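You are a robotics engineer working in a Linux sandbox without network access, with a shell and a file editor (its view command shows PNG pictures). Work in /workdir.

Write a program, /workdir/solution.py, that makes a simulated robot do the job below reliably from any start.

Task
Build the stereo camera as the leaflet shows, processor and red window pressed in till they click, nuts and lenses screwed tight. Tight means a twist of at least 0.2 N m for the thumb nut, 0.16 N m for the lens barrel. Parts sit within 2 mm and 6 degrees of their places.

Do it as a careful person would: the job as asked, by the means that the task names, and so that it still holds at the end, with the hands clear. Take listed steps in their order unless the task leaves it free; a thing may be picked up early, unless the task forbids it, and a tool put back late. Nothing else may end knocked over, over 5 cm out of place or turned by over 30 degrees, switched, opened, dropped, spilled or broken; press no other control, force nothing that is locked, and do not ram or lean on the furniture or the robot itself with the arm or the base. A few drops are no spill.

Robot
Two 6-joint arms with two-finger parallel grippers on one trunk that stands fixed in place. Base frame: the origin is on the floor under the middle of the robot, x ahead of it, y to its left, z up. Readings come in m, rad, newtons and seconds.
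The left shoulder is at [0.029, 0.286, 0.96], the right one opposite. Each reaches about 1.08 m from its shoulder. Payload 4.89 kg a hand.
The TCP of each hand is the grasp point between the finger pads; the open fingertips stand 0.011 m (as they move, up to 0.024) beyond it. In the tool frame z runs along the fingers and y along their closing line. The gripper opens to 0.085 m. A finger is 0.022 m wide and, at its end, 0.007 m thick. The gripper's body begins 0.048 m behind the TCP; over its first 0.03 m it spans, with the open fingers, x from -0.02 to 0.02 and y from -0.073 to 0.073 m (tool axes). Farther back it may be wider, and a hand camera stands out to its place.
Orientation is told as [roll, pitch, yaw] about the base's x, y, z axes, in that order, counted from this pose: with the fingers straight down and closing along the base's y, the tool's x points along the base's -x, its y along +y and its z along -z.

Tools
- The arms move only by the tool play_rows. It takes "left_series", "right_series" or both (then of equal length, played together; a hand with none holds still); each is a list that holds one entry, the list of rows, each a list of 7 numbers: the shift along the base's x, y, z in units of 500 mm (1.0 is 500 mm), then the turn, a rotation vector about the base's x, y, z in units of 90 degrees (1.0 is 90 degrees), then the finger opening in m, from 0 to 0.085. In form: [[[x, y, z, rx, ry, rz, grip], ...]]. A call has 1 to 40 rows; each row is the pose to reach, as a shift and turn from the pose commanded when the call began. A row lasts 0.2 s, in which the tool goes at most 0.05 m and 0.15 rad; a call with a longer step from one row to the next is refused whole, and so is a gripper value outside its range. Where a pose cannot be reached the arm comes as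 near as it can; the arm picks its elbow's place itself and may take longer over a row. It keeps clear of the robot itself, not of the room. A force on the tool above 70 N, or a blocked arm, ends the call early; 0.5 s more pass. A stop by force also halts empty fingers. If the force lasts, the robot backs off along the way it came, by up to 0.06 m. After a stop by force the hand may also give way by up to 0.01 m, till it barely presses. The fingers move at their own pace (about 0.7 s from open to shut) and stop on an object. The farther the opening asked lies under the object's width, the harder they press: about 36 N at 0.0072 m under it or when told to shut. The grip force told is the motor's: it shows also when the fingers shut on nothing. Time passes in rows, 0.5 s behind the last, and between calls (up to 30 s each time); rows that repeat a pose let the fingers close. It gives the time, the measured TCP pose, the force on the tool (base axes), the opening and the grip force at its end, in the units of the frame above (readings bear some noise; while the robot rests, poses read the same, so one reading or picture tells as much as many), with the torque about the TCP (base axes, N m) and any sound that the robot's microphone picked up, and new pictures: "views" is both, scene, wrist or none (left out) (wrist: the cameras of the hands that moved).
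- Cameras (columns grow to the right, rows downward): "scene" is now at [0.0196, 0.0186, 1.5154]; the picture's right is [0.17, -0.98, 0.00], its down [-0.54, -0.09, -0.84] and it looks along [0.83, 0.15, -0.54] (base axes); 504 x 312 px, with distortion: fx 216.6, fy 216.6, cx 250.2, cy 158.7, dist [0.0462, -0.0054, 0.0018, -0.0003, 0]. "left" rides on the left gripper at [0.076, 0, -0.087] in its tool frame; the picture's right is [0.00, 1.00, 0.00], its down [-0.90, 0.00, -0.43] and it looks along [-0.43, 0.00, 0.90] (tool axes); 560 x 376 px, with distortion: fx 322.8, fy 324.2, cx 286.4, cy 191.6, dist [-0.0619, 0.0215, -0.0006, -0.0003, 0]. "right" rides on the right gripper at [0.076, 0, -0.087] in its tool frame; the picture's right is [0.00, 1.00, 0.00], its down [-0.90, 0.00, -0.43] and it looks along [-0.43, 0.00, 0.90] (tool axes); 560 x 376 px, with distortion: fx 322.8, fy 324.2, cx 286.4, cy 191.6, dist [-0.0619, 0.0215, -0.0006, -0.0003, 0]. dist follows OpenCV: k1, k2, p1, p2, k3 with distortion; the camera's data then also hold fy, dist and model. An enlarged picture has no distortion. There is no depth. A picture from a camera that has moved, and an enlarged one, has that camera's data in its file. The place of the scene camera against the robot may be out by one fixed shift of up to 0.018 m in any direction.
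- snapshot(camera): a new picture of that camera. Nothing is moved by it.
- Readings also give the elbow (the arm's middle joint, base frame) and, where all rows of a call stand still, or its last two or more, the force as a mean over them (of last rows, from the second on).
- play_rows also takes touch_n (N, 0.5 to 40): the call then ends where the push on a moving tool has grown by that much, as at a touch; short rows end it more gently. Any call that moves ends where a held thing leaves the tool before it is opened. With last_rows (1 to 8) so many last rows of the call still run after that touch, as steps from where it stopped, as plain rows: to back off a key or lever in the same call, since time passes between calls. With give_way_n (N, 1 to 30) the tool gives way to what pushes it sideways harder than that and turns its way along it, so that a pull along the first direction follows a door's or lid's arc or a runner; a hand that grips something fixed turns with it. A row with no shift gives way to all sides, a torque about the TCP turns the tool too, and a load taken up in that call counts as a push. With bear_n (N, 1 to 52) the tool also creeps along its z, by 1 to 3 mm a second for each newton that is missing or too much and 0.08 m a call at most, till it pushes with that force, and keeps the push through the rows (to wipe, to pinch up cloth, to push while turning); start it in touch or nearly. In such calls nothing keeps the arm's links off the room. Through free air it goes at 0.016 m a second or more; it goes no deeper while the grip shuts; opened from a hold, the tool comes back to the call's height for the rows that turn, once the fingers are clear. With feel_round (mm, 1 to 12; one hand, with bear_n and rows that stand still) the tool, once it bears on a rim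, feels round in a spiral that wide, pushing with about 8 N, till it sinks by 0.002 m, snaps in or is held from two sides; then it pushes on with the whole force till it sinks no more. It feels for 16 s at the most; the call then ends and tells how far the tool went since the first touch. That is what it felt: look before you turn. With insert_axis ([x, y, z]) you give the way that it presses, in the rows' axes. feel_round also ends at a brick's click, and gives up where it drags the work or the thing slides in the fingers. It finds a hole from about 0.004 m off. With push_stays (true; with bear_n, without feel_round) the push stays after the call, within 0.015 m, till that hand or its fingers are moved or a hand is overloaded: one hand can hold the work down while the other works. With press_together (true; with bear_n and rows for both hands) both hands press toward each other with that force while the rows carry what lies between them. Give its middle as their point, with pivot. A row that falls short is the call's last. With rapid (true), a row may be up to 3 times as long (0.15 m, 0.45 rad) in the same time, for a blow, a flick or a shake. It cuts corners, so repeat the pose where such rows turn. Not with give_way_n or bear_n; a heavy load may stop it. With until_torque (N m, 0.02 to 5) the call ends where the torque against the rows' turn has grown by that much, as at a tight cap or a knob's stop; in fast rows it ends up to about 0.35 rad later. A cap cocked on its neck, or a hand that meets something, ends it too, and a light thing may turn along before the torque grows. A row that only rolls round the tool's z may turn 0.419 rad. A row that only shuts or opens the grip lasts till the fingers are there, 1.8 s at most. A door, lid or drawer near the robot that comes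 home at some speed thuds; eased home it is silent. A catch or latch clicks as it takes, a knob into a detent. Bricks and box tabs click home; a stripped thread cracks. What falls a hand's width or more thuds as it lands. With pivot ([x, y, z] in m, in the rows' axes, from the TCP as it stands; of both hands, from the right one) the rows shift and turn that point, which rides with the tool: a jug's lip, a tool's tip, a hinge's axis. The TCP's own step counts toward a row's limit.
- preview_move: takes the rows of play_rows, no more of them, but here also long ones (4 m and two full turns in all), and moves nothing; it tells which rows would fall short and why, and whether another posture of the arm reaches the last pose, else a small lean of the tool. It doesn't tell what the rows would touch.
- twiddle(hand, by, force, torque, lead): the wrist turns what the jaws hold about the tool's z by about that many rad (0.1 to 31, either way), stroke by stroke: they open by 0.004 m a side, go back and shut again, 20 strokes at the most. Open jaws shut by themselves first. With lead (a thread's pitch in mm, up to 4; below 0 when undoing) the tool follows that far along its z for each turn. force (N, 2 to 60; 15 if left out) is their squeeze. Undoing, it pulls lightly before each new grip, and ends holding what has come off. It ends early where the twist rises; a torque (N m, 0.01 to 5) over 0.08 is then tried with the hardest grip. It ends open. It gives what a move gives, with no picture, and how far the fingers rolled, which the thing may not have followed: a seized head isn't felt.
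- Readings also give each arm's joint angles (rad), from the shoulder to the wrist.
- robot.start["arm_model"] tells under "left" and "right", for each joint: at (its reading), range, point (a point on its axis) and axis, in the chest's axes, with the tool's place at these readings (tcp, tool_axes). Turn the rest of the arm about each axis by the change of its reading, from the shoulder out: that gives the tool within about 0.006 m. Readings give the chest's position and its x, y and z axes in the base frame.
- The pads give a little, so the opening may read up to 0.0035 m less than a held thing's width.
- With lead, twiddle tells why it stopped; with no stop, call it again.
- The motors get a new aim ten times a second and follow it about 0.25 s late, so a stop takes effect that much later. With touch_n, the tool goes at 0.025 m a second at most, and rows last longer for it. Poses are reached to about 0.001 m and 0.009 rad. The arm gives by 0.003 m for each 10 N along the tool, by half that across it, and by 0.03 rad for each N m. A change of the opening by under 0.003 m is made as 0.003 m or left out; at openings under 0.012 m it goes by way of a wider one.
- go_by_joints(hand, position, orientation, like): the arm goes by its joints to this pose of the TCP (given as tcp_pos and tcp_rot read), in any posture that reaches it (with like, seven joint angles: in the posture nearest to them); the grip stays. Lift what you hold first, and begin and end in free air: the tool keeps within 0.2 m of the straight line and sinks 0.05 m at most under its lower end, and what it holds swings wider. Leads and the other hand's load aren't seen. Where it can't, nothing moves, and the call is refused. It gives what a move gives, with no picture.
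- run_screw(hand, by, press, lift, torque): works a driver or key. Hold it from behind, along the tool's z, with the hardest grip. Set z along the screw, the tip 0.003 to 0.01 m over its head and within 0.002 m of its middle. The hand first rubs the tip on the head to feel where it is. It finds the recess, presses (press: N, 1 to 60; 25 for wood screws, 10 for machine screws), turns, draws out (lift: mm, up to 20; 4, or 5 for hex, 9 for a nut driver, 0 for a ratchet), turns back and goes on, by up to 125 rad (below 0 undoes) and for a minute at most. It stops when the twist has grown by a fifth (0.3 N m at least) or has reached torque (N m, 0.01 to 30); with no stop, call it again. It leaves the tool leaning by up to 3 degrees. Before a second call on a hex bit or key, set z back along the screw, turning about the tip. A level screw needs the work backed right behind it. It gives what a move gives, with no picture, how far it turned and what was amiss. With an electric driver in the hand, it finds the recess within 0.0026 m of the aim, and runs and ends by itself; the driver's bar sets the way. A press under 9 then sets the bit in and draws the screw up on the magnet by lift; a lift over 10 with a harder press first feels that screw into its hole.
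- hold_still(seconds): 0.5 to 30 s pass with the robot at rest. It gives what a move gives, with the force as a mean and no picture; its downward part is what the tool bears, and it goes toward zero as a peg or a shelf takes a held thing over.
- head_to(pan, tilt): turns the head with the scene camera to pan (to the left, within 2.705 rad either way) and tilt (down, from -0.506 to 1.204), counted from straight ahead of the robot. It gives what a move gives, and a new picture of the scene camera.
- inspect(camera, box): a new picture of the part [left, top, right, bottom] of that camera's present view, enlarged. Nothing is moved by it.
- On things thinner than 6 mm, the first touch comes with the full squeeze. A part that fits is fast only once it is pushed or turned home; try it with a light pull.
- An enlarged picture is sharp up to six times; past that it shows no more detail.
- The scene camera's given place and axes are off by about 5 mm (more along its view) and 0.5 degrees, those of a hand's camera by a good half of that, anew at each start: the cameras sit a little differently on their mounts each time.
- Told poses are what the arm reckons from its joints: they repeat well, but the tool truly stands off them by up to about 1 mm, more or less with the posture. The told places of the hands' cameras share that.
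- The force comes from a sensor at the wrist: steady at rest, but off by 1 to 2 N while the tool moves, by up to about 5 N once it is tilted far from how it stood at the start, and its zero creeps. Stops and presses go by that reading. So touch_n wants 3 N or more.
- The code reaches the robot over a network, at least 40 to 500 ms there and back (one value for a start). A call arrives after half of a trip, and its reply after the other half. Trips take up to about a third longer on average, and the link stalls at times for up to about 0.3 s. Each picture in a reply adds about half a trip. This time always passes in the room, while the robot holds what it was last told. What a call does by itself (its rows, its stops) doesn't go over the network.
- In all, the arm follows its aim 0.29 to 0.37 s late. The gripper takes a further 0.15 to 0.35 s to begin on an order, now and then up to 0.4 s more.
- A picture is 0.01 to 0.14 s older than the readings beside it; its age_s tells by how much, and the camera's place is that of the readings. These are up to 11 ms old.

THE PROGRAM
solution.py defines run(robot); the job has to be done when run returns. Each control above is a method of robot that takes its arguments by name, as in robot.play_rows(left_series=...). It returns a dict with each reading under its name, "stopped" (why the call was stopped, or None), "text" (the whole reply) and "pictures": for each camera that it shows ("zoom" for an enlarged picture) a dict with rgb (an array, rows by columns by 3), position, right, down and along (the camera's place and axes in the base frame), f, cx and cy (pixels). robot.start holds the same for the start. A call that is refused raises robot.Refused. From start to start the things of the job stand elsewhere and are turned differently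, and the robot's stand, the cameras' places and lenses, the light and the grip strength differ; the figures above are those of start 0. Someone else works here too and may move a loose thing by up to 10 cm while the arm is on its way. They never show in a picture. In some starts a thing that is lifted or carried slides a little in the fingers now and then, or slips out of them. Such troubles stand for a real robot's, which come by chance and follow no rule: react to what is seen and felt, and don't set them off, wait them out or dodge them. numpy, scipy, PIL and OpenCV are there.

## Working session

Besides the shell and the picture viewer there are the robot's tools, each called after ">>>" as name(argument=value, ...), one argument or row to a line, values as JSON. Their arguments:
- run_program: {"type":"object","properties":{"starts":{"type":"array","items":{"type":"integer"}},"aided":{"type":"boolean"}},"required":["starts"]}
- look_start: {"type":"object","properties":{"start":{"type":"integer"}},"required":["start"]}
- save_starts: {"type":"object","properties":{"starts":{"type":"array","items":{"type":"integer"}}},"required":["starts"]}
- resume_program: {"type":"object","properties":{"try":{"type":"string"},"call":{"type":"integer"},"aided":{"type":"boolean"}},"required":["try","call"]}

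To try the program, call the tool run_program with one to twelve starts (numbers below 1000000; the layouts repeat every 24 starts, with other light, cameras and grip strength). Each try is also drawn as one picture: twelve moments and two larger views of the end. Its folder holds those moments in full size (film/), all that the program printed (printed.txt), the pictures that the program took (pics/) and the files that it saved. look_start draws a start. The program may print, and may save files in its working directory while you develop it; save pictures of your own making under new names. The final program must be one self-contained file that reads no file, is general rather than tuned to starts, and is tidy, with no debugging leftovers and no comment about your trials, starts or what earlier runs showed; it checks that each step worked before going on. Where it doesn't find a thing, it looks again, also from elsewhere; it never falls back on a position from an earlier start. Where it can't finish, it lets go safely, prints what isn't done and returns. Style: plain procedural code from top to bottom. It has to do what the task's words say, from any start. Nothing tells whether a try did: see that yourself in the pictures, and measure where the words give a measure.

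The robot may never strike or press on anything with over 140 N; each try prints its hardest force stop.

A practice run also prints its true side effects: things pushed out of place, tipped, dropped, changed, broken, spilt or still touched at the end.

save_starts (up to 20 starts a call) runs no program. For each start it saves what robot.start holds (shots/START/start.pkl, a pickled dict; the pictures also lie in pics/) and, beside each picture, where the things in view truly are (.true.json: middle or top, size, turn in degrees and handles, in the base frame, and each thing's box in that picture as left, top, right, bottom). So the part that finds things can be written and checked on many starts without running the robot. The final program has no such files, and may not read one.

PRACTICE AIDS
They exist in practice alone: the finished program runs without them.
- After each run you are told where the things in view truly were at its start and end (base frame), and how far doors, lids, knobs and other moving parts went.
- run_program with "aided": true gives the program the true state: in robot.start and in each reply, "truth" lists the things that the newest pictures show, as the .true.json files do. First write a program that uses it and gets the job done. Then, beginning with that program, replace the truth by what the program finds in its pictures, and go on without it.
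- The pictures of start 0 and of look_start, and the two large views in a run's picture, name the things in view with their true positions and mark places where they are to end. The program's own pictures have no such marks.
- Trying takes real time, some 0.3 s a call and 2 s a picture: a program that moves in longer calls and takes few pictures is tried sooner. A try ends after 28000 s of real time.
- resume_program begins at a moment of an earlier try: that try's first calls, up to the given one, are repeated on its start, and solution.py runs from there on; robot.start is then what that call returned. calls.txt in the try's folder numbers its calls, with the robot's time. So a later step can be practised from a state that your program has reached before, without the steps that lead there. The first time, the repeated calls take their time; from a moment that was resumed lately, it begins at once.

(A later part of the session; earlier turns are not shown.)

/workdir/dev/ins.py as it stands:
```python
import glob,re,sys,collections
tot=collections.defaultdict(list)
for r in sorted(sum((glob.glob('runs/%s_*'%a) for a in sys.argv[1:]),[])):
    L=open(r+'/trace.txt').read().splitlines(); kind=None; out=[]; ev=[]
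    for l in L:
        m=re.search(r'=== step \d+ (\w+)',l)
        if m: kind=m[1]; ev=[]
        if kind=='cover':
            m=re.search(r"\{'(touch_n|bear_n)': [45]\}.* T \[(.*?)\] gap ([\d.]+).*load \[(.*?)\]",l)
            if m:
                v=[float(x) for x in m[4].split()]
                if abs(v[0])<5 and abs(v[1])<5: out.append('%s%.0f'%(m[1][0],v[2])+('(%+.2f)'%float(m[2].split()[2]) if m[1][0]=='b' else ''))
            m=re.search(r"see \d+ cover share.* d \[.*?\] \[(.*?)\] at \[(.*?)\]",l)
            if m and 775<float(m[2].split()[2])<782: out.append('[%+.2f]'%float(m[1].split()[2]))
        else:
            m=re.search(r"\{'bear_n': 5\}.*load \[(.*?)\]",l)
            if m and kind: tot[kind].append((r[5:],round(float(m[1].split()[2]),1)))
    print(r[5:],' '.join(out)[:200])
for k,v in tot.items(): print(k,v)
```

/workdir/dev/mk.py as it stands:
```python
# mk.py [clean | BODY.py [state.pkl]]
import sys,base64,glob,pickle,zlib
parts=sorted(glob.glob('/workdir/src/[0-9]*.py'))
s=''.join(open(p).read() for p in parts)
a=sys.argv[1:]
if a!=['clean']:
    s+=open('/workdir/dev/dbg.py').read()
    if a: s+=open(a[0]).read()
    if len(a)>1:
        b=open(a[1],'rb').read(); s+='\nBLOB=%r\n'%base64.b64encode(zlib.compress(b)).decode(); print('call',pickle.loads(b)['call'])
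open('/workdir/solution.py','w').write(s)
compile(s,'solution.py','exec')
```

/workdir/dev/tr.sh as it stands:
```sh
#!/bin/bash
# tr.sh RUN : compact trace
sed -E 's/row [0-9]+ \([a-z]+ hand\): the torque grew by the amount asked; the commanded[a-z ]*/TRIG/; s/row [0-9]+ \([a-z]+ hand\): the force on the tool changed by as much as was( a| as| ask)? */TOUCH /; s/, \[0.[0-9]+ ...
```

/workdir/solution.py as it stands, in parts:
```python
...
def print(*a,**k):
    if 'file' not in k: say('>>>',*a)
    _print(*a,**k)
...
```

>>> run_program(
  starts=[82,106,72,73,75,76,77,78],
  aided=true,
)

```text
start 82: the program ran to its end; ended at 1302 s after 679 calls; force stops 0; side effects: none; picture: runs/048_start82/film.png
truly, at the start (base frame, m): back plate middle [0.815, 0.171, 0.752], turned -79.0 degrees; sensor board middle [0.634, 0.364, 0.747], turned 169.0 degrees; filter cell middle [0.928, 0.246, 0.747], turned -26.0 degrees; sensor board middle [0.919, -0.203, 0.747], turned -161.0 degrees; filter cell middle [0.642, 0.025, 0.747], turned 67.0 degrees; dot projector middle [0.762, -0.289, 0.752], turned -68.0 degrees; front cover middle [0.996, -0.021, 0.757], turned 92.0 degrees; processor module middle [0.685, 0.128, 0.749], turned 140.0 degrees; thumb nut middle [0.932, 0.161, 0.747], turned -136.0 degrees; thumb nut middle [0.793, -0.135, 0.747], turned -124.0 degrees; projector window middle [0.914, 0.018, 0.748], turned 9.0 degrees; lens barrel middle [0.772, -0.01, 0.756], turned 162.0 degrees
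truly, at the end (base frame, m): back plate middle [0.814, 0.171, 0.752], turned -81.0 degrees; front cover middle [0.815, 0.172, 0.767], turned -81.0 degrees; thumb nut middle [0.832, 0.06, 0.762], turned 165.0 degrees; thumb nut middle [0.797, 0.283, 0.762], turned -175.0 degrees; projector window middle [0.818, 0.154, 0.786], turned -41.0 degrees; lens barrel middle [0.823, 0.118, 0.796], turned -88.0 degrees; lens barrel middle [0.806, 0.226, 0.796], turned 176.0 degrees
The stereo camera is built.

start 106: the program ran to its end; ended at 1473 s after 746 calls; force stops 0; side effects: none; picture: runs/048_start106/film.png
truly, at the start (base frame, m): back plate middle [0.815, 0.171, 0.752], turned -79.0 degrees; sensor board middle [0.634, 0.364, 0.747], turned 169.0 degrees; filter cell middle [0.928, 0.246, 0.747], turned -26.0 degrees; sensor board middle [0.919, -0.203, 0.747], turned -161.0 degrees; filter cell middle [0.642, 0.025, 0.747], turned 67.0 degrees; dot projector middle [0.762, -0.289, 0.752], turned -68.0 degrees; front cover middle [0.996, -0.021, 0.757], turned 92.0 degrees; processor module middle [0.685, 0.128, 0.749], turned 140.0 degrees; thumb nut middle [0.932, 0.161, 0.747], turned -136.0 degrees; thumb nut middle [0.793, -0.135, 0.747], turned -124.0 degrees; lens barrel middle [0.795, 0.458, 0.756], turned -75.0 degrees; lens barrel middle [0.772, -0.01, 0.756], turned 162.0 degrees
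truly, at the end (base frame, m): back plate middle [0.816, 0.173, 0.752], turned -81.0 degrees; front cover middle [0.817, 0.173, 0.767], turned -81.0 degrees; thumb nut middle [0.834, 0.062, 0.762], turned 164.0 degrees; thumb nut middle [0.798, 0.285, 0.762], turned -162.0 degrees; projector window middle [0.82, 0.155, 0.786], turned -41.0 degrees; lens barrel middle [0.825, 0.119, 0.796], turned -89.0 degrees; lens barrel middle [0.808, 0.227, 0.796], turned 162.0 degrees
Setback: the front cover has slid in the fingers
Setback: the thumb nut has slid in the fingers
Setback: the lens barrel slipped out of the fingers
Setback: the lens barrel slipped out of the fingers
The stereo camera is built.

start 72: the program ran to its end; ended at 1308 s after 676 calls; force stops 0; side effects: none; picture: runs/048_start72/film.png
truly, at the start (base frame, m): back plate middle [0.843, 0.052, 0.752], turned -71.0 degrees; sensor board middle [0.708, 0.435, 0.747], turned 56.0 degrees; filter cell middle [0.609, 0.216, 0.747], turned 58.0 degrees; sensor board middle [0.803, -0.385, 0.747], turned -24.0 degrees; filter cell middle [0.737, -0.379, 0.747], turned -157.0 degrees; front cover middle [0.698, 0.088, 0.757], turned -102.0 degrees; processor module middle [0.805, 0.389, 0.749], turned 160.0 degrees; thumb nut middle [0.827, 0.305, 0.747], turned 25.0 degrees; thumb nut middle [0.701, -0.217, 0.747], turned -169.0 degrees; projector window middle [0.774, -0.156, 0.748], turned 9.0 degrees; lens barrel middle [0.919, 0.301, 0.756], turned -31.0 degrees; lens barrel middle [0.984, -0.024, 0.756], turned 130.0 degrees
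truly, at the end (base frame, m): back plate middle [0.817, 0.081, 0.752], turned -104.0 degrees; front cover middle [0.817, 0.081, 0.767], turned -105.0 degrees; thumb nut middle [0.846, 0.191, 0.762], turned -8.0 degrees; thumb nut middle [0.789, -0.028, 0.762], turned -151.0 degrees; projector window middle [0.813, 0.064, 0.786], turned 55.0 degrees; lens barrel middle [0.803, 0.028, 0.796], turned -31.0 degrees; lens barrel middle [0.831, 0.134, 0.796], turned 145.0 degrees
Setback: the thumb nut slipped out of the fingers
Setback: the lens barrel slipped out of the fingers
Setback: the lens barrel slipped out of the fingers
The stereo camera is built.

start 73: the program ran to its end; ended at 1505 s after 720 calls; force stops 0; side effects: none; picture: runs/048_start73/film.png
truly, at the start (base frame, m): back plate middle [0.824, 0.114, 0.752], turned -92.0 degrees; sensor board middle [0.69, 0.43, 0.747], turned 9.0 degrees; filter cell middle [0.729, 0.194, 0.747], turned 159.0 degrees; sensor board middle [0.851, -0.348, 0.747], turned 51.0 degrees; filter cell middle [0.951, 0.18, 0.747], turned -95.0 degrees; dot projector middle [0.786, -0.075, 0.752], turned -148.0 degrees; front cover middle [0.987, -0.105, 0.757], turned 82.0 degrees; processor module middle [0.879, 0.302, 0.749], turned -22.0 degrees; thumb nut middle [0.738, -0.195, 0.747], turned -108.0 degrees; projector window middle [0.711, -0.121, 0.748], turned -135.0 degrees; lens barrel middle [0.837, 0.474, 0.756], turned -33.0 degrees; lens barrel middle [0.706, 0.07, 0.756], turned 74.0 degrees
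truly, at the end (base frame, m): back plate middle [0.819, 0.112, 0.752], turned -95.0 degrees; front cover middle [0.82, 0.111, 0.767], turned -95.0 degrees; thumb nut middle [0.83, 0.224, 0.762], turned -111.0 degrees; thumb nut middle [0.809, -0.001, 0.762], turned -89.0 degrees; projector window middle [0.818, 0.093, 0.786], turned 88.0 degrees; lens barrel middle [0.825, 0.166, 0.796], turned -47.0 degrees; lens barrel middle [0.815, 0.057, 0.796], turned 75.0 degrees
Setback: the sensor board slipped out of the fingers
Setback: the front cover has slid in the fingers
Setback: the red window has slid in the fingers
Setback: the red window has slid in the fingers
The stereo camera is built.

start 75: the program ran to its end; ended at 1220 s after 673 calls; force stops 0; side effects: none; picture: runs/048_start75/film.png
truly, at the start (base frame, m): back plate middle [0.795, 0.145, 0.752], turned -90.0 degrees; sensor board middle [0.677, 0.44, 0.747], turned 17.0 degrees; filter cell middle [0.989, 0.306, 0.747], turned -62.0 degrees; sensor board middle [0.691, 0.167, 0.747], turned 3.0 degrees; filter cell middle [0.711, 0.027, 0.747], turned -72.0 degrees; dot projector middle [0.765, -0.109, 0.752], turned -92.0 degrees; front cover middle [0.949, 0.121, 0.757], turned 91.0 degrees; processor module middle [0.859, 0.23, 0.749], turned -12.0 degrees; thumb nut middle [0.763, 0.432, 0.747], turned -146.0 degrees; thumb nut middle [0.679, 0.088, 0.747], turned -37.0 degrees; projector window middle [0.877, -0.073, 0.748], turned -173.0 degrees; lens barrel middle [0.747, 0.506, 0.756], turned 140.0 degrees; lens barrel middle [0.771, -0.179, 0.756], turned 130.0 degrees
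truly, at the end (base frame, m): back plate middle [0.796, 0.144, 0.752], turned -91.0 degrees; front cover middle [0.797, 0.144, 0.767], turned -90.0 degrees; thumb nut middle [0.798, 0.257, 0.762], turned 178.0 degrees; thumb nut middle [0.795, 0.031, 0.762], turned -110.0 degrees; projector window middle [0.796, 0.126, 0.786], turned 141.0 degrees; lens barrel middle [0.796, 0.089, 0.796], turned 67.0 degrees; lens barrel middle [0.797, 0.199, 0.796], turned 147.0 degrees
Setback: the sensor board has slid in the fingers
Setback: the sensor board slipped out of the fingers
The stereo camera is built.

start 76: the program ran to its end; ended at 1367 s after 735 calls; force stops 0; side effects: none; picture: runs/048_start76/film.png
truly, at the start (base frame, m): back plate middle [0.798, 0.115, 0.752], turned -96.0 degrees; sensor board middle [0.689, 0.239, 0.747], turned 164.0 degrees; filter cell middle [0.724, 0.182, 0.747], turned 113.0 degrees; sensor board middle [0.658, -0.148, 0.747], turned -152.0 degrees; filter cell middle [0.892, -0.193, 0.747], turned -105.0 degrees; dot projector middle [0.617, 0.035, 0.752], turned -36.0 degrees; front cover middle [0.919, 0.263, 0.757], turned 77.0 degrees; processor module middle [0.632, 0.467, 0.749], turned 15.0 degrees; thumb nut middle [0.737, 0.302, 0.747], turned 31.0 degrees; thumb nut middle [0.737, -0.152, 0.747], turned -162.0 degrees; projector window middle [0.784, -0.105, 0.748], turned 137.0 degrees; lens barrel middle [0.798, 0.306, 0.756], turned 54.0 degrees; lens barrel middle [0.922, 0.01, 0.756], turned 143.0 degrees
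truly, at the end (base frame, m): back plate middle [0.798, 0.115, 0.752], turned -97.0 degrees; front cover middle [0.799, 0.115, 0.767], turned -97.0 degrees; thumb nut middle [0.812, 0.227, 0.762], turned 10.0 degrees; thumb nut middle [0.784, 0.003, 0.762], turned -143.0 degrees; projector window middle [0.796, 0.097, 0.786], turned 85.0 degrees; lens barrel middle [0.792, 0.06, 0.796], turned 33.0 degrees; lens barrel middle [0.805, 0.17, 0.796], turned 156.0 degrees
Setback: the processor has slid in the fingers
Setback: the processor is not where it was
Setback: the sensor board has slid in the fingers
Setback: the front cover has slid in the fingers
The stereo camera is built.

start 77: the program ran to its end; ended at 1155 s after 580 calls; force stops 0; side effects: none; picture: runs/048_start77/film.png
truly, at the start (base frame, m): back plate middle [0.819, 0.032, 0.752], turned 104.0 degrees; sensor board middle [0.775, 0.216, 0.747], turned -73.0 degrees; filter cell middle [0.716, 0.177, 0.747], turned -149.0 degrees; sensor board middle [0.661, 0.078, 0.747], turned -149.0 degrees; filter cell middle [0.698, -0.11, 0.747], turned -167.0 degrees; dot projector middle [0.705, -0.238, 0.752], turned -163.0 degrees; front cover middle [0.951, 0.183, 0.757], turned -102.0 degrees; processor module middle [0.659, 0.164, 0.749], turned 31.0 degrees; thumb nut middle [0.647, 0.236, 0.747], turned -47.0 degrees; thumb nut middle [0.801, -0.259, 0.747], turned -161.0 degrees; projector window middle [0.653, -0.035, 0.748], turned 174.0 degrees; lens barrel middle [0.83, 0.372, 0.756], turned 98.0 degrees; lens barrel middle [0.837, -0.169, 0.756], turned -30.0 degrees
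truly, at the end (base frame, m): back plate middle [0.821, 0.032, 0.752], turned 102.0 degrees; filter cell middle [0.832, -0.021, 0.768], turned -171.0 degrees; front cover middle [0.821, 0.032, 0.767], turned 102.0 degrees; thumb nut middle [0.798, 0.143, 0.762], turned -118.0 degrees; thumb nut middle [0.843, -0.079, 0.762], turned -170.0 degrees; projector window middle [0.817, 0.05, 0.786], turned 140.0 degrees; lens barrel middle [0.81, 0.086, 0.796], turned 84.0 degrees; lens barrel middle [0.832, -0.022, 0.796], turned -28.0 degrees; wooden sleeve middle [0.815, 0.645, 0.808], turned -90.0 degrees
The stereo camera is built.

start 78: the program ran to its end; ended at 1384 s after 625 calls; force stops 0; side effects: none; picture: runs/048_start78/film.png
truly, at the start (base frame, m): back plate middle [0.783, 0.018, 0.752], turned -88.0 degrees; sensor board middle [0.651, 0.042, 0.747], turned 81.0 degrees; filter cell middle [0.679, -0.034, 0.747], turned 136.0 degrees; sensor board middle [0.905, -0.154, 0.747], turned -175.0 degrees; filter cell middle [0.64, -0.336, 0.747], turned -24.0 degrees; dot projector middle [0.902, -0.246, 0.752], turned 157.0 degrees; front cover middle [0.924, 0.094, 0.757], turned 102.0 degrees; processor module middle [0.661, 0.202, 0.749], turned 20.0 degrees; thumb nut middle [0.783, 0.342, 0.747], turned 54.0 degrees; thumb nut middle [0.683, -0.246, 0.747], turned 68.0 degrees; projector window middle [0.651, -0.156, 0.748], turned 137.0 degrees; lens barrel middle [0.916, 0.268, 0.756], turned -84.0 degrees; lens barrel middle [0.748, -0.191, 0.756], turned -23.0 degrees
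truly, at the end (base frame, m): back plate middle [0.782, 0.018, 0.752], turned -89.0 degrees; front cover middle [0.782, 0.018, 0.767], turned -89.0 degrees; thumb nut middle [0.781, 0.131, 0.762], turned 37.0 degrees; thumb nut middle [0.783, -0.095, 0.762], turned 42.0 degrees; projector window middle [0.783, 0.0, 0.786], turned -163.0 degrees; lens barrel middle [0.782, 0.073, 0.796], turned -92.0 degrees; lens barrel middle [0.783, -0.037, 0.796], turned -17.0 degrees
Setback: the sensor board is not where it was
The stereo camera is built.
```

```bash
cd /workdir; python3 dev/tight.py 048; python3 dev/ins.py 048; grep -h "landed cover" runs/048*/trace.txt; grep -h -B1 "has slid" runs/048*/trace.txt | grep see | cut -c1-140; for r in runs/048*; do echo $r $(grep STROKE $r/trace.txt | sed -E 's/.*STROKE (nut|lens) ([0-9.]+) (T|F)[a-z]+ \(([0-9]+).0, ([-0-9]+).0\)/\2\3:\4\/\5/'); done
```

```text
048_start106 g 36 nut   24 T-T [787, 784, 786] | nut   18 TT  [786, 786] | lens   -7 TT   | lens   -6 TT  
048_start72 g 39 nut   22 T-T [785, 783, 784] | nut   19 T-T [784, 783, 786] | lens   -7 TT   | lens   -8 TT  
048_start73 g 37 nut   22 TT  [785, 784] | nut   18 TT  [785, 784] | lens   -6 TT   | lens   -6 TT  
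048_start75 g 35 nut   28 T---- [785, 783, 783, 782, 783] | nut   20 T--T [784, 782, 783, 785] | lens   36 TT   | lens   -2 TT  
048_start76 g 29 nut   20 T---- [785, 783, 782, 783, 784] | nut   15 T---- [785, 782, 782, 782, 783] | lens   -5 TT   | lens   -6 TT  
048_start77 g 36 nut   23 TT  [786, 785] | nut   21 T-T [786, 784, 785] | lens   -5 TT   | lens   -5 TT  
048_start78 g 30 nut   27 T---- [786, 783, 783, 782, 783] | nut   19 T---- [784, 783, 783, 782, 783] | lens   -5 TT   | lens   -7 TT  
048_start82 g 23 nut   23 T---- [785, 783, 783, 783, 784] | nut   15 T---- [784, 784, 783, 783, 783] | lens   -9 TT   | lens   -4 TT  
048_start106 [+0.03] t11
048_start72 [-0.01]
048_start73 [-0.01]
048_start75 [+0.00] t10
048_start76 [+0.01] t10
048_start77 [+0.02] t10
048_start78 [+0.02]
048_start82 [+0.02] t10
projector [('048_start106', 9.8), ('048_start72', 9.8)]
board [('048_start106', 12.3)]
[ 568 c298]    landed cover [-0.59 -0.05 27.28] [0.11 0.   0.  ]
[ 442 c260]    landed cover [-0.24  0.19 27.68] [-0.23 -0.4   0.22]
[ 634 c316]    landed cover [-0.46  0.41 28.42] [-0.   -0.11 -0.16]
[ 425 c268]    landed cover [-0.69  0.49 27.65] [-0.17  0.4  -0.21]
[ 572 c334]    landed cover [-0.06  0.29 27.98] [0.06 0.52 0.09]
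[ 409 c230]    landed cover [ 0.04  0.23 27.71] [-0.23 -0.4   0.12]
[ 485 c244]    landed cover [ 0.12 -0.18 28.33] [ 0.11 -0.11 -0.03]
[ 448 c259]    landed cover [-0.04  0.56 28.36] [-0.4   0.12 -0.27]
[ 467 c262]    see 69 cover share 0.27 n 266 d [-1.6   0.64 -0.29] [ 0.01 -0.4   2.02] at [744.11 115.32 792.96]
[ 856 c436]    see 98 nut share 0.86 n 73 d [-0.63  0.08 -0.08] [ 0.25  0.13 -0.  ] at [814.37 260.83 796.95]
[ 538 c283]    see 78 cover share 0.54 n 257 d [-0.44 -0.89 -0.69] [-0.27  1.75  0.71] at [743.79 161.18 792.1 ]
[1050 c502]    see 115 window share 1.00 n 77 d [-0.88  0.46 -0.54] [0.1  0.34 0.  ] at [829.1   66.7  799.06]
[1096 c526]    see 120 window share 0.55 n 76 d [-2.28 -1.04 -0.34] [-0.34  0.44 -0.  ] at [827.73  68.19 799.76]
[ 166 c116]    see 33 board share 0.75 n 124 d [0.78 0.42 0.65] [ 0.32 -0.8  -3.06] at [818.48  47.98 786.7 ]
[  81 c60]    see 18 processor share 0.57 n 43 d [-0.26  1.64 -0.11] [-0.   -0.09  0.02] at [836.87 127.4  786.12]
[ 304 c191]    see 55 board share 0.84 n 116 d [-1.05 -0.28 -0.79] [-0.56  1.04  3.29] at [810.84 124.72 785.47]
[ 486 c300]    see 83 cover share 0.61 n 254 d [ 0.23 -0.74 -1.07] [-0.34 -1.42 -0.53] at [712.69  80.01 791.02]
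runs/048_start106 0.1T:266/-80 0.22T:255/-80 0.32F:245/-80 0.32T:245/-80 0.1T:299/-79 0.22T:283/-79 0.32T:278/-79 0.1T:4/-81 0.18T:358/-81 0.28T:352/-81 0.1T:257/-81 0.18T:252/-81 0.28T:243/-81
runs/048_start72 0.1T:331/-101 0.22T:323/-101 0.32F:314/-101 0.32T:313/-101 0.1T:115/-101 0.22T:103/-101 0.32F:97/-101 0.32T:97/-101 0.1T:81/-101 0.18T:79/-101 0.28T:73/-101 0.1T:261/-104 0.18T:256/-104 0.28T:249/-104
runs/048_start73 0.1T:24/-92 0.22T:16/-92 0.32T:6/-92 0.1T:1/-92 0.22T:351/-92 0.32T:344/-92 0.1T:178/-92 0.18T:177/-92 0.28T:171/-92 0.1T:61/-95 0.18T:57/-95 0.28T:48/-95
runs/048_start75 0.1T:6/-90 0.22T:357/-90 0.32F:349/-90 0.32F:345/-90 0.32F:342/-90 0.32F:340/-90 0.1T:285/-90 0.22T:277/-90 0.32F:270/-90 0.32F:269/-90 0.32T:268/-90 0.1T:166/-91 0.18T:164/-91 0.28T:158/-91 0.1T:250/-91 0.18T:249/-91 0.28T:238/-91
runs/048_start76 0.1T:328/-97 0.22T:321/-97 0.32F:318/-97 0.32F:318/-97 0.32F:315/-97 0.32F:314/-97 0.1T:120/-97 0.22T:110/-97 0.32F:109/-97 0.32F:108/-97 0.32F:108/-97 0.32F:107/-97 0.1T:143/-97 0.18T:139/-97 0.28T:130/-97 0.1T:265/-97 0.18T:263/-97 0.28T:253/-97
runs/048_start77 0.1T:165/104 0.22T:149/104 0.32T:140/104 0.1T:104/104 0.22T:98/104 0.32F:88/104 0.32T:88/104 0.1T:356/103 0.18T:348/103 0.28T:343/103 0.1T:247/102 0.18T:238/102 0.28T:230/102
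runs/048_start78 0.1T:155/-88 0.22T:140/-88 0.32F:135/-88 0.32F:133/-88 0.32F:132/-88 0.32F:131/-88 0.1T:145/-88 0.22T:133/-88 0.32F:129/-88 0.32F:128/-88 0.32F:127/-88 0.32F:126/-88 0.1T:82/-88 0.18T:80/-88 0.28T:72/-88 0.1T:11/-89 0.18T:5/-89 0.28T:357/-89
runs/048_start82 0.1T:265/-79 0.22T:255/-79 0.32F:251/-79 0.32F:249/-79 0.32F:247/-79 0.32F:246/-79 0.1T:275/-79 0.22T:269/-79 0.32F:268/-79 0.32F:267/-79 0.32F:266/-79 0.32F:266/-79 0.1T:10/-81 0.18T:1/-81 0.28T:354/-81 0.1T:269/-81 0.18T:267/-81 0.28T:257/-81
```

```bash
cd /workdir && W=190 dev/tr.sh 048_start75 | awk '/=== step 10/{p=1} p' | grep -v "truth" | grep "lens\|TRIG\|TOUCH"; grep -h -A3 "confirm ('lens', 38.5)" runs/048*/trace.txt | grep "see .* lens" | cut -c20-140
```

```text
[ 898 c509] === step 10 lens 55
[ 898 c509] pick ('left', 'lens', ([745.34, 505.07]), 'lean 0.00', 'posture', ([182.68, 0.32, -0.06]))
[ 905 c513] see 108 lens share 0.94 n 108 d [1.21 0.09 0.12] [-0.04 0.11 -0. ] at [746.55 505.16 740.12]
[ 912 c517] see 109 lens share 0.99 n 108 d [-0.02 0.35 -0. ] [-0.02 -0.02 -0. ] at [746.53 505.52 740.11]
[ 924 c523] see 111 lens share 1.00 n 108 d [ 0.03 -0.01 -0.01] [ 0.01 -0.03 -0. ] at [828.84 81.34 805.51]
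[ 929 c526] see 112 lens share 0.93 n 108 d [-0.08 -0.05 -0.02] [-0.07 0.05 0. ] at [795.71 90.54 788.19]
[ 932 c528] left {'touch_n': 4} p [795.2 89.6 823.3] F [ 0.4 -0.2 -5. ] T [-0.07 0.02 0.02] gap 32.5/34 TOUCH load [55.2 -0.41 42.52] roll -0.00
[ 932 c528] landed lens [-0.03 -0.39 5.01] [ 0. 0.29 -0.22]
[ 932 c528] let_go p [795.2 89.6 823.3] F [ 0.4 -0.2 -5. ] T [-0.07 0.02 0.02] gap 32.5/34 TOUCH load [55.2 -0.41 42.52]
[ 934 c529] confirm ('lens', 42.5)
[ 938 c533] see 114 lens share 0.95 n 108 d [ 0.16 0.17 -0.14] [-0.07 0.23 -0. ] at [795.3 89.29 782.53]
[1010 c562] STROKE lens 0.1 True (166.0, -91.0)
[1017 c566] left {'until_torque': 0.18, 'bear_n': 10.58} p [795.4 89.1 822.2] F [ 0.1 0.3 -0.5] T [-0.01 0.04 -0.21] gap 32.5/35 TRIG0.31
[1019 c568] STROKE lens 0.18 True (164.0, -91.0)
[1026 c572] left {'until_torque': 0.28, 'bear_n': 10.38} p [795.3 89.2 822.3] F [0. 0.5 0.2] T [-0.02 0. -0.29] gap 32.5/34 TRIG0.15
[1027 c574] STROKE lens 0.28 True (158.0, -91.0)
[1027 c574] confirm ('lens', 38.5)
[1031 c578] see 116 lens share 0.96 n 107 d [0.26 0.33 0.16] [ 0.02 -0.09 0. ] at [795.98 89.43 778.82]
[1037 c582] === step 11 lens -55
[1037 c582] pick ('right', 'lens', ([ 770.61, -179.72]), 'lean 0.00', 'posture', ([175.93, 0.15, 0.12]))
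[1046 c586] see 118 lens share 0.94 n 108 d [ 0.66 0.17 -0.23] [-0.04 0.09 0. ] at [ 771.27 -179.55 739.77]
[1051 c590] see 119 lens share 0.97 n 108 d [ 0.13 0.07 -0.09] [0.01 0.02 0. ] at [ 771.4 -179.47 739.68]
[1060 c594] right {'touch_n': 4} p [ 759.9 -120.3 780.3] F [1. 0.9 0.1] T [-0.1 0.13 0. ] gap 32.5/35 TOUCH load [264.35 -33.59 -0.09] roll 0.03
[1060 c594] let_go p [ 759.9 -120.3 780.3] F [1. 0.9 0.1] T [-0.1 0.13 0. ] gap 32.5/35 TOUCH load [264.35 -33.59 -0.09]
[1064 c596] pick ('left', 'lens', ([ 760.42, -120.19]), 'lean 0.00', 'posture', ([39.96, -0.5 , -0.02]))
[1074 c601] see 120 lens share 0.97 n 104 d [-0.3 -0.45 0.06] [ 0.03 0.11 -0. ] at [ 760.11 -120.64 740.06]
[1080 c605] see 121 lens share 0.96 n 108 d [ 0.11 -0.08 0.07] [-0.07 -0. -0. ] at [ 760.22 -120.72 740.14]
[1102 c614] see 123 lens share 0.97 n 108 d [-0. -0.03 0.02] [-0.06 -0.01 -0. ] at [828.66 190.42 805.05]
[1107 c617] see 124 lens share 0.86 n 108 d [-0.07 0.04 0.03] [ 0.02 0.05 -0. ] at [796.45 198.73 787.49]
[1109 c618] left {'touch_n': 4} p [797.3 198.7 823.1] F [ 0.1 0.6 -0.6] T [-0.08 0.03 0.02] gap 32.5/35 TOUCH load [-54.74 0.34 42.31] roll -0.14
[1109 c618] landed lens [-0.66 -0.1 5.11] [-0.17 0.17 -0.22]
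[1109 c618] let_go p [797.3 198.7 823.1] F [ 0.1 0.6 -0.6] T [-0.08 0.03 0.02] gap 32.5/35 TOUCH load [-54.74 0.34 42.31]
[1110 c619] confirm ('lens', 42.5)
[1114 c623] see 126 lens share 0.95 n 107 d [ 0.17 -0.18 -0.1 ] [0.17 0.28 0. ] at [796.91 198.8 782.26]
[1186 c651] STROKE lens 0.1 True (250.0, -91.0)
[1193 c655] left {'until_torque': 0.18, 'bear_n': 10.41} p [797.4 199.2 822.4] F [ 0.2 1. -0.3] T [-0.02 0.02 -0.2 ] gap 32.5/34 TRIG0.31
[1194 c657] STROKE lens 0.18 True (249.0, -91.0)
[1205 c663] STROKE lens 0.28 True (238.0, -91.0)
[1205 c663] confirm ('lens', 38.5)
[1209 c667] see 128 lens share 0.97 n 107 d [-0.06 0.02 0.5 ] [ 0.32 0.37 -0. ] at [796.66 199.04 778.93]
129 lens share 0.98 n 108 d [-0.08 -0.03  0.38] [-0.03  0.49  0.  ] at [825.19 118.68 779.24]
147 lens share 0.97 n 108 d [-0.1  -0.16  0.58] [ 0.05  0.57 -0.  ] at [807.   227.33 779.03]
121 lens share 0.99 n 104 d [-0.    0.28  0.34] [0.18 0.31 0.  ] at [809.76  26.76 778.95]
133 lens share 0.98 n 106 d [-0.07  0.16  0.37] [ 0.29  0.47 -0.  ] at [831.25 134.35 778.82]
143 lens share 0.94 n 108 d [0.02 0.29 0.21] [0.09 0.3  0.  ] at [820.96  57.01 778.35]
153 lens share 0.95 n 108 d [0.01 0.24 0.13] [0.06 0.47 0.  ] at [824.32 166.21 778.38]
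116 lens share 0.96 n 107 d [0.26 0.33 0.16] [ 0.02 -0.09  0.  ] at [795.98  89.43 778.82]
128 lens share 0.97 n 107 d [-0.06  0.02  0.5 ] [ 0.32  0.37 -0.  ] at [796.66 199.04 778.93]
132 lens share 0.96 n 108 d [-0.03  0.22  0.29] [-0.06  0.32  0.  ] at [791.77  61.18 778.69]
144 lens share 0.98 n 107 d [0.02 0.14 0.35] [0.22 0.36 0.  ] at [805.56 169.86 778.72]
103 lens share 0.98 n 106 d [-0.12  0.12  0.45] [0.12 0.37 0.  ] at [807.94  85.51 779.1 ]
113 lens share 0.96 n 104 d [-0.12  0.26  0.37] [-0.41  0.1  -0.  ] at [832.11 -21.9  778.85]
107 lens share 0.95 n 108 d [-0.03  0.27  0.41] [-0.4  0.3 -0. ] at [785.07 -37.48 778.64]
117 lens share 0.98 n 108 d [0.01 0.06 0.42] [0.27 0.49 0.  ] at [781.71  73.68 778.74]
116 lens share 0.97 n 106 d [0.08 0.25 0.27] [-0.17  0.53 -0.  ] at [823.78 118.08 778.4 ]
126 lens share 0.98 n 105 d [-0.    0.04  0.21] [0.21 0.57 0.  ] at [805.64 226.35 778.43]
```

```bash
cd /workdir && cp -r src src_old4 && python3 dev/mk.py clean && wc -l solution.py && awk 'length>120' solution.py | wc -l && grep -n "truth\|open(\|pickle\|say(" solution.py; python3 - <<'E'
import ast,collections
src=open('/workdir/solution.py').read(); t=ast.parse(src)
names=collections.Counter(n.id for n in ast.walk(t) if isinstance(n,ast.Name) and isinstance(n.ctx,ast.Load))
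for n in t.body:
    if isinstance(n,ast.FunctionDef) and not names[n.name]: print('unused',n.name)
    if isinstance(n,ast.Assign):
        for x in ast.walk(n.targets[0]):
            if isinstance(x,ast.Name) and not names[x.id]: print('unused',x.id)
    if isinstance(n,ast.FunctionDef):
        st={x.id for x in ast.walk(n) if isinstance(x,ast.Name) and isinstance(x.ctx,ast.Store)}|{a.arg for a in n.args.args}
        ld={x.id for x in ast.walk(n) if isinstance(x,ast.Name) and isinstance(x.ctx,ast.Load)}
        if st-ld-{'_'}: print(n.name,st-ld-{'_'})
E
```

```text
1632 solution.py
0
search {'score'}
unused run
```

>>> run_program(
  starts=[12,13,14,15,16,17],
)

```text
start 12: the program ran to its end; ended at 1185 s after 611 calls; force stops 0; side effects: none; picture: runs/049_start12/film.png
truly, at the start (base frame, m): back plate middle [0.772, 0.184, 0.752], turned 55.0 degrees; sensor board middle [0.708, 0.447, 0.747], turned -69.0 degrees; filter cell middle [0.85, 0.475, 0.747], turned 154.0 degrees; sensor board middle [0.792, -0.132, 0.747], turned 114.0 degrees; filter cell middle [0.615, 0.359, 0.747], turned 68.0 degrees; dot projector middle [0.754, -0.063, 0.752], turned 2.0 degrees; front cover middle [0.929, 0.207, 0.757], turned 94.0 degrees; processor module middle [0.662, 0.372, 0.749], turned 142.0 degrees; thumb nut middle [0.633, 0.282, 0.747], turned 151.0 degrees; thumb nut middle [0.932, -0.071, 0.747], turned 140.0 degrees; projector window middle [1.006, -0.147, 0.748], turned -109.0 degrees; lens barrel middle [0.771, 0.365, 0.756], turned -55.0 degrees; lens barrel middle [0.852, 0.013, 0.756], turned 126.0 degrees
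truly, at the end (base frame, m): back plate middle [0.768, 0.186, 0.752], turned 50.0 degrees; sensor board middle [0.804, 0.228, 0.759], turned -130.0 degrees; filter cell middle [0.804, 0.228, 0.768], turned 159.0 degrees; filter cell middle [0.733, 0.143, 0.768], turned 58.0 degrees; front cover middle [0.769, 0.186, 0.767], turned 50.0 degrees; processor module middle [0.756, 0.171, 0.762], turned 50.0 degrees; thumb nut middle [0.841, 0.272, 0.762], turned 149.0 degrees; thumb nut middle [0.695, 0.099, 0.762], turned 142.0 degrees; projector window middle [0.78, 0.199, 0.786], turned -44.0 degrees; lens barrel middle [0.804, 0.228, 0.796], turned -58.0 degrees; lens barrel middle [0.733, 0.144, 0.796], turned 136.0 degrees
The stereo camera is built.

start 13: the program ran to its end; ended at 1342 s after 630 calls; force stops 0; side effects: none; picture: runs/049_start13/film.png
truly, at the start (base frame, m): back plate middle [0.814, 0.065, 0.752], turned -86.0 degrees; sensor board middle [0.795, 0.325, 0.747], turned -179.0 degrees; filter cell middle [0.763, 0.422, 0.747], turned 75.0 degrees; sensor board middle [0.707, -0.21, 0.747], turned -63.0 degrees; filter cell middle [0.81, -0.131, 0.747], turned 50.0 degrees; dot projector middle [0.927, -0.261, 0.752], turned -89.0 degrees; front cover middle [0.916, 0.139, 0.757], turned -83.0 degrees; processor module middle [0.711, 0.105, 0.749], turned 108.0 degrees; thumb nut middle [0.759, 0.247, 0.747], turned -145.0 degrees; thumb nut middle [0.887, -0.046, 0.747], turned 20.0 degrees; projector window middle [0.992, -0.18, 0.748], turned 108.0 degrees; lens barrel middle [0.976, -0.101, 0.756], turned 164.0 degrees; lens barrel middle [0.866, -0.279, 0.756], turned -127.0 degrees
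truly, at the end (base frame, m): back plate middle [0.814, 0.066, 0.752], turned -91.0 degrees; sensor board middle [0.813, 0.011, 0.759], turned 89.0 degrees; filter cell middle [0.813, 0.01, 0.768], turned 13.0 degrees; sensor board middle [0.814, 0.121, 0.759], turned -91.0 degrees; filter cell middle [0.814, 0.121, 0.768], turned 49.0 degrees; dot projector middle [0.814, 0.048, 0.762], turned -14.0 degrees; front cover middle [0.814, 0.066, 0.767], turned -91.0 degrees; processor module middle [0.814, 0.085, 0.762], turned 89.0 degrees; thumb nut middle [0.812, -0.047, 0.762], turned 132.0 degrees; thumb nut middle [0.815, 0.179, 0.762], turned -43.0 degrees; projector window middle [0.813, 0.048, 0.786], turned 168.0 degrees; lens barrel middle [0.814, 0.121, 0.796], turned 169.0 degrees; lens barrel middle [0.813, 0.011, 0.796], turned -106.0 degrees
The stereo camera is built.

start 14: the program ran to its end; ended at 1590 s after 1031 calls; force stops 8, the hardest at 107 N; side effects: none; picture: runs/049_start14/film.png
truly, at the start (base frame, m): back plate middle [0.862, 0.236, 0.752], turned 38.0 degrees; sensor board middle [1.043, 0.22, 0.747], turned 123.0 degrees; filter cell middle [0.655, 0.281, 0.747], turned -180.0 degrees; sensor board middle [0.687, 0.06, 0.747], turned 134.0 degrees; filter cell middle [0.717, 0.191, 0.747], turned -141.0 degrees; dot projector middle [0.546, 0.201, 0.752], turned 44.0 degrees; front cover middle [0.876, 0.079, 0.757], turned 33.0 degrees; thumb nut middle [0.935, 0.397, 0.747], turned -179.0 degrees; thumb nut middle [0.763, -0.104, 0.747], turned 16.0 degrees; projector window middle [0.602, 0.158, 0.748], turned 64.0 degrees; lens barrel middle [0.808, 0.344, 0.756], turned 158.0 degrees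; lens barrel middle [0.455, -0.073, 0.756], turned -145.0 degrees
truly, at the end (base frame, m): back plate middle [0.817, 0.221, 0.752], turned 50.0 degrees; sensor board middle [0.782, 0.179, 0.759], turned -130.0 degrees; filter cell middle [0.852, 0.263, 0.768], turned -174.0 degrees; sensor board middle [0.852, 0.263, 0.759], turned -129.0 degrees; filter cell middle [0.782, 0.18, 0.768], turned -135.0 degrees; dot projector middle [0.828, 0.235, 0.762], turned 80.0 degrees; front cover middle [0.818, 0.222, 0.767], turned 50.0 degrees; thumb nut middle [0.889, 0.308, 0.762], turned 166.0 degrees; thumb nut middle [0.745, 0.134, 0.762], turned 19.0 degrees; projector window middle [0.829, 0.236, 0.786], turned 114.0 degrees; lens barrel middle [0.853, 0.264, 0.796], turned 151.0 degrees; lens barrel middle [0.455, -0.073, 0.756], turned -145.0 degrees
Setback: the right arm was stopped: stopped in row 6 (right hand): the force on the tool passed its limit at 70 N (the readings are from after the stop); the commanded pose is now the measured one
Setback: the right arm was stopped: stopped in row 6 (right hand): the force on the tool passed its limit at 70 N (the readings are from after the stop); the commanded pose is now the measured one
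Setback: the right arm was stopped: stopped in row 6 (right hand): the force on the tool passed its limit at 79 N (the readings are from after the stop); the commanded pose is now the measured one
Setback: the right arm was stopped: stopped in row 5 (right hand): the force on the tool passed its limit at 70 N (the readings are from after the stop); the commanded pose is now the measured one
Setback: the right arm was stopped: stopped in row 6 (right hand): the force on the tool passed its limit at 107 N (the readings are from after the stop); the commanded pose is now the measured one
Setback: the right arm was stopped: stopped in row 6 (right hand): the force on the tool passed its limit at 70 N (the readings are from after the stop); the commanded pose is now the measured one
Setback: the right arm was stopped: stopped in row 8 (right hand): the force on the tool passed its limit at 70 N (the readings are from after the stop); the commanded pose is now the measured one
Setback: the right arm was stopped: stopped in row 5 (right hand): the force on the tool passed its limit at 70 N (the readings are from after the stop); the commanded pose is now the measured one
Not done: lens barrel

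start 15: the program ran to its end; ended at 2989 s after 1126 calls; force stops 0; side effects: none; picture: runs/049_start15/film.png
truly, at the start (base frame, m): back plate middle [0.89, -0.144, 0.752], turned -1.0 degrees; sensor board middle [0.823, 0.154, 0.747], turned 138.0 degrees; filter cell middle [0.7, 0.08, 0.747], turned -157.0 degrees; sensor board middle [0.78, 0.038, 0.747], turned 3.0 degrees; dot projector middle [0.776, -0.054, 0.752], turned 176.0 degrees; front cover middle [0.92, 0.209, 0.757], turned -84.0 degrees; processor module middle [0.717, 0.246, 0.749], turned 109.0 degrees; thumb nut middle [0.77, 0.375, 0.747], turned -65.0 degrees; thumb nut middle [0.695, -0.322, 0.747], turned -57.0 degrees; projector window middle [0.815, -0.253, 0.748], turned -135.0 degrees; lens barrel middle [0.807, 0.445, 0.756], turned -69.0 degrees; lens barrel middle [0.654, -0.155, 0.756], turned 73.0 degrees
truly, at the end (base frame, m): back plate middle [0.78, -0.14, 0.752], turned -30.0 degrees; sensor board middle [0.823, 0.154, 0.747], turned 138.0 degrees; filter cell middle [0.7, 0.08, 0.747], turned -157.0 degrees; sensor board middle [0.78, 0.038, 0.747], turned 3.0 degrees; dot projector middle [0.776, -0.054, 0.752], turned 176.0 degrees; front cover middle [0.92, 0.209, 0.757], turned -84.0 degrees; processor module middle [0.72, 0.3, 0.749], turned 89.0 degrees; thumb nut middle [0.77, 0.375, 0.747], turned -65.0 degrees; thumb nut middle [0.695, -0.322, 0.747], turned -57.0 degrees; projector window middle [0.815, -0.253, 0.748], turned -135.0 degrees; lens barrel middle [0.807, 0.445, 0.756], turned -69.0 degrees; lens barrel middle [0.654, -0.155, 0.756], turned 73.0 degrees
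Setback: the fingers missed the processor
Setback: the processor does not stay upright
Setback: the processor does not stay upright
Setback: the processor does not stay upright
Setback: the processor does not stay upright
Setback: the processor does not stay upright
Setback: the processor does not stay upright
Setback: the processor does not stay upright
Not done: processor, dot projector, sensor board, sensor board, filter cell, filter cell, front cover, thumb nut, thumb nut, red window, lens barrel, lens barrel

start 16: the program ran to its end; ended at 1108 s after 612 calls; force stops 0; side effects: none; picture: runs/049_start16/film.png
truly, at the start (base frame, m): back plate middle [0.835, 0.16, 0.752], turned -87.0 degrees; sensor board middle [0.999, 0.298, 0.747], turned -13.0 degrees; filter cell middle [0.633, 0.117, 0.747], turned -174.0 degrees; sensor board middle [0.755, 0.065, 0.747], turned -153.0 degrees; filter cell middle [0.736, -0.017, 0.747], turned 97.0 degrees; dot projector middle [0.702, 0.049, 0.752], turned -61.0 degrees; front cover middle [0.915, 0.145, 0.757], turned -90.0 degrees; processor module middle [0.815, 0.341, 0.749], turned -62.0 degrees; thumb nut middle [0.756, 0.128, 0.747], turned 68.0 degrees; thumb nut middle [0.648, -0.046, 0.747], turned 36.0 degrees; projector window middle [0.764, 0.195, 0.748], turned 78.0 degrees; lens barrel middle [0.979, 0.219, 0.756], turned 14.0 degrees; lens barrel middle [0.889, -0.157, 0.756], turned -138.0 degrees
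truly, at the end (base frame, m): back plate middle [0.836, 0.161, 0.752], turned -88.0 degrees; sensor board middle [0.835, 0.216, 0.759], turned -88.0 degrees; filter cell middle [0.837, 0.106, 0.768], turned 157.0 degrees; sensor board middle [0.837, 0.106, 0.759], turned 91.0 degrees; filter cell middle [0.835, 0.216, 0.768], turned 98.0 degrees; dot projector middle [0.837, 0.143, 0.762], turned -134.0 degrees; front cover middle [0.836, 0.161, 0.767], turned -89.0 degrees; processor module middle [0.836, 0.18, 0.762], turned -88.0 degrees; thumb nut middle [0.833, 0.274, 0.762], turned 67.0 degrees; thumb nut middle [0.839, 0.048, 0.762], turned -14.0 degrees; projector window middle [0.837, 0.143, 0.786], turned 20.0 degrees; lens barrel middle [0.838, 0.106, 0.796], turned 7.0 degrees; lens barrel middle [0.835, 0.216, 0.796], turned -131.0 degrees
The stereo camera is built.

start 17: the program ran to its end; ended at 1103 s after 611 calls; force stops 0; side effects: none; picture: runs/049_start17/film.png
truly, at the start (base frame, m): back plate middle [0.764, 0.121, 0.752], turned -94.0 degrees; sensor board middle [0.96, 0.233, 0.747], turned 88.0 degrees; filter cell middle [0.689, 0.255, 0.747], turned 116.0 degrees; sensor board middle [0.684, -0.108, 0.747], turned 102.0 degrees; filter cell middle [0.85, -0.148, 0.747], turned 125.0 degrees; dot projector middle [0.767, -0.138, 0.752], turned -125.0 degrees; front cover middle [0.865, 0.162, 0.757], turned -97.0 degrees; processor module middle [0.763, 0.341, 0.749], turned 48.0 degrees; thumb nut middle [0.819, 0.361, 0.747], turned 3.0 degrees; projector window middle [0.803, -0.195, 0.748], turned -115.0 degrees; lens barrel middle [0.691, 0.346, 0.756], turned 30.0 degrees; lens barrel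 middle [0.658, 0.106, 0.756], turned -134.0 degrees; wooden sleeve middle [0.815, 0.745, 0.808], turned -90.0 degrees
truly, at the end (base frame, m): back plate middle [0.765, 0.12, 0.752], turned -95.0 degrees; sensor board middle [0.77, 0.175, 0.759], turned 85.0 degrees; filter cell middle [0.761, 0.066, 0.768], turned 66.0 degrees; front cover middle [0.766, 0.12, 0.767], turned -95.0 degrees; processor module middle [0.767, 0.139, 0.762], turned 85.0 degrees; thumb nut middle [0.755, 0.008, 0.762], turned -87.0 degrees; thumb nut middle [0.776, 0.233, 0.762], turned 131.0 degrees; projector window middle [0.764, 0.103, 0.786], turned -60.0 degrees; lens barrel middle [0.771, 0.175, 0.796], turned 32.0 degrees; lens barrel middle [0.761, 0.066, 0.796], turned -131.0 degrees
The stereo camera is built.
```

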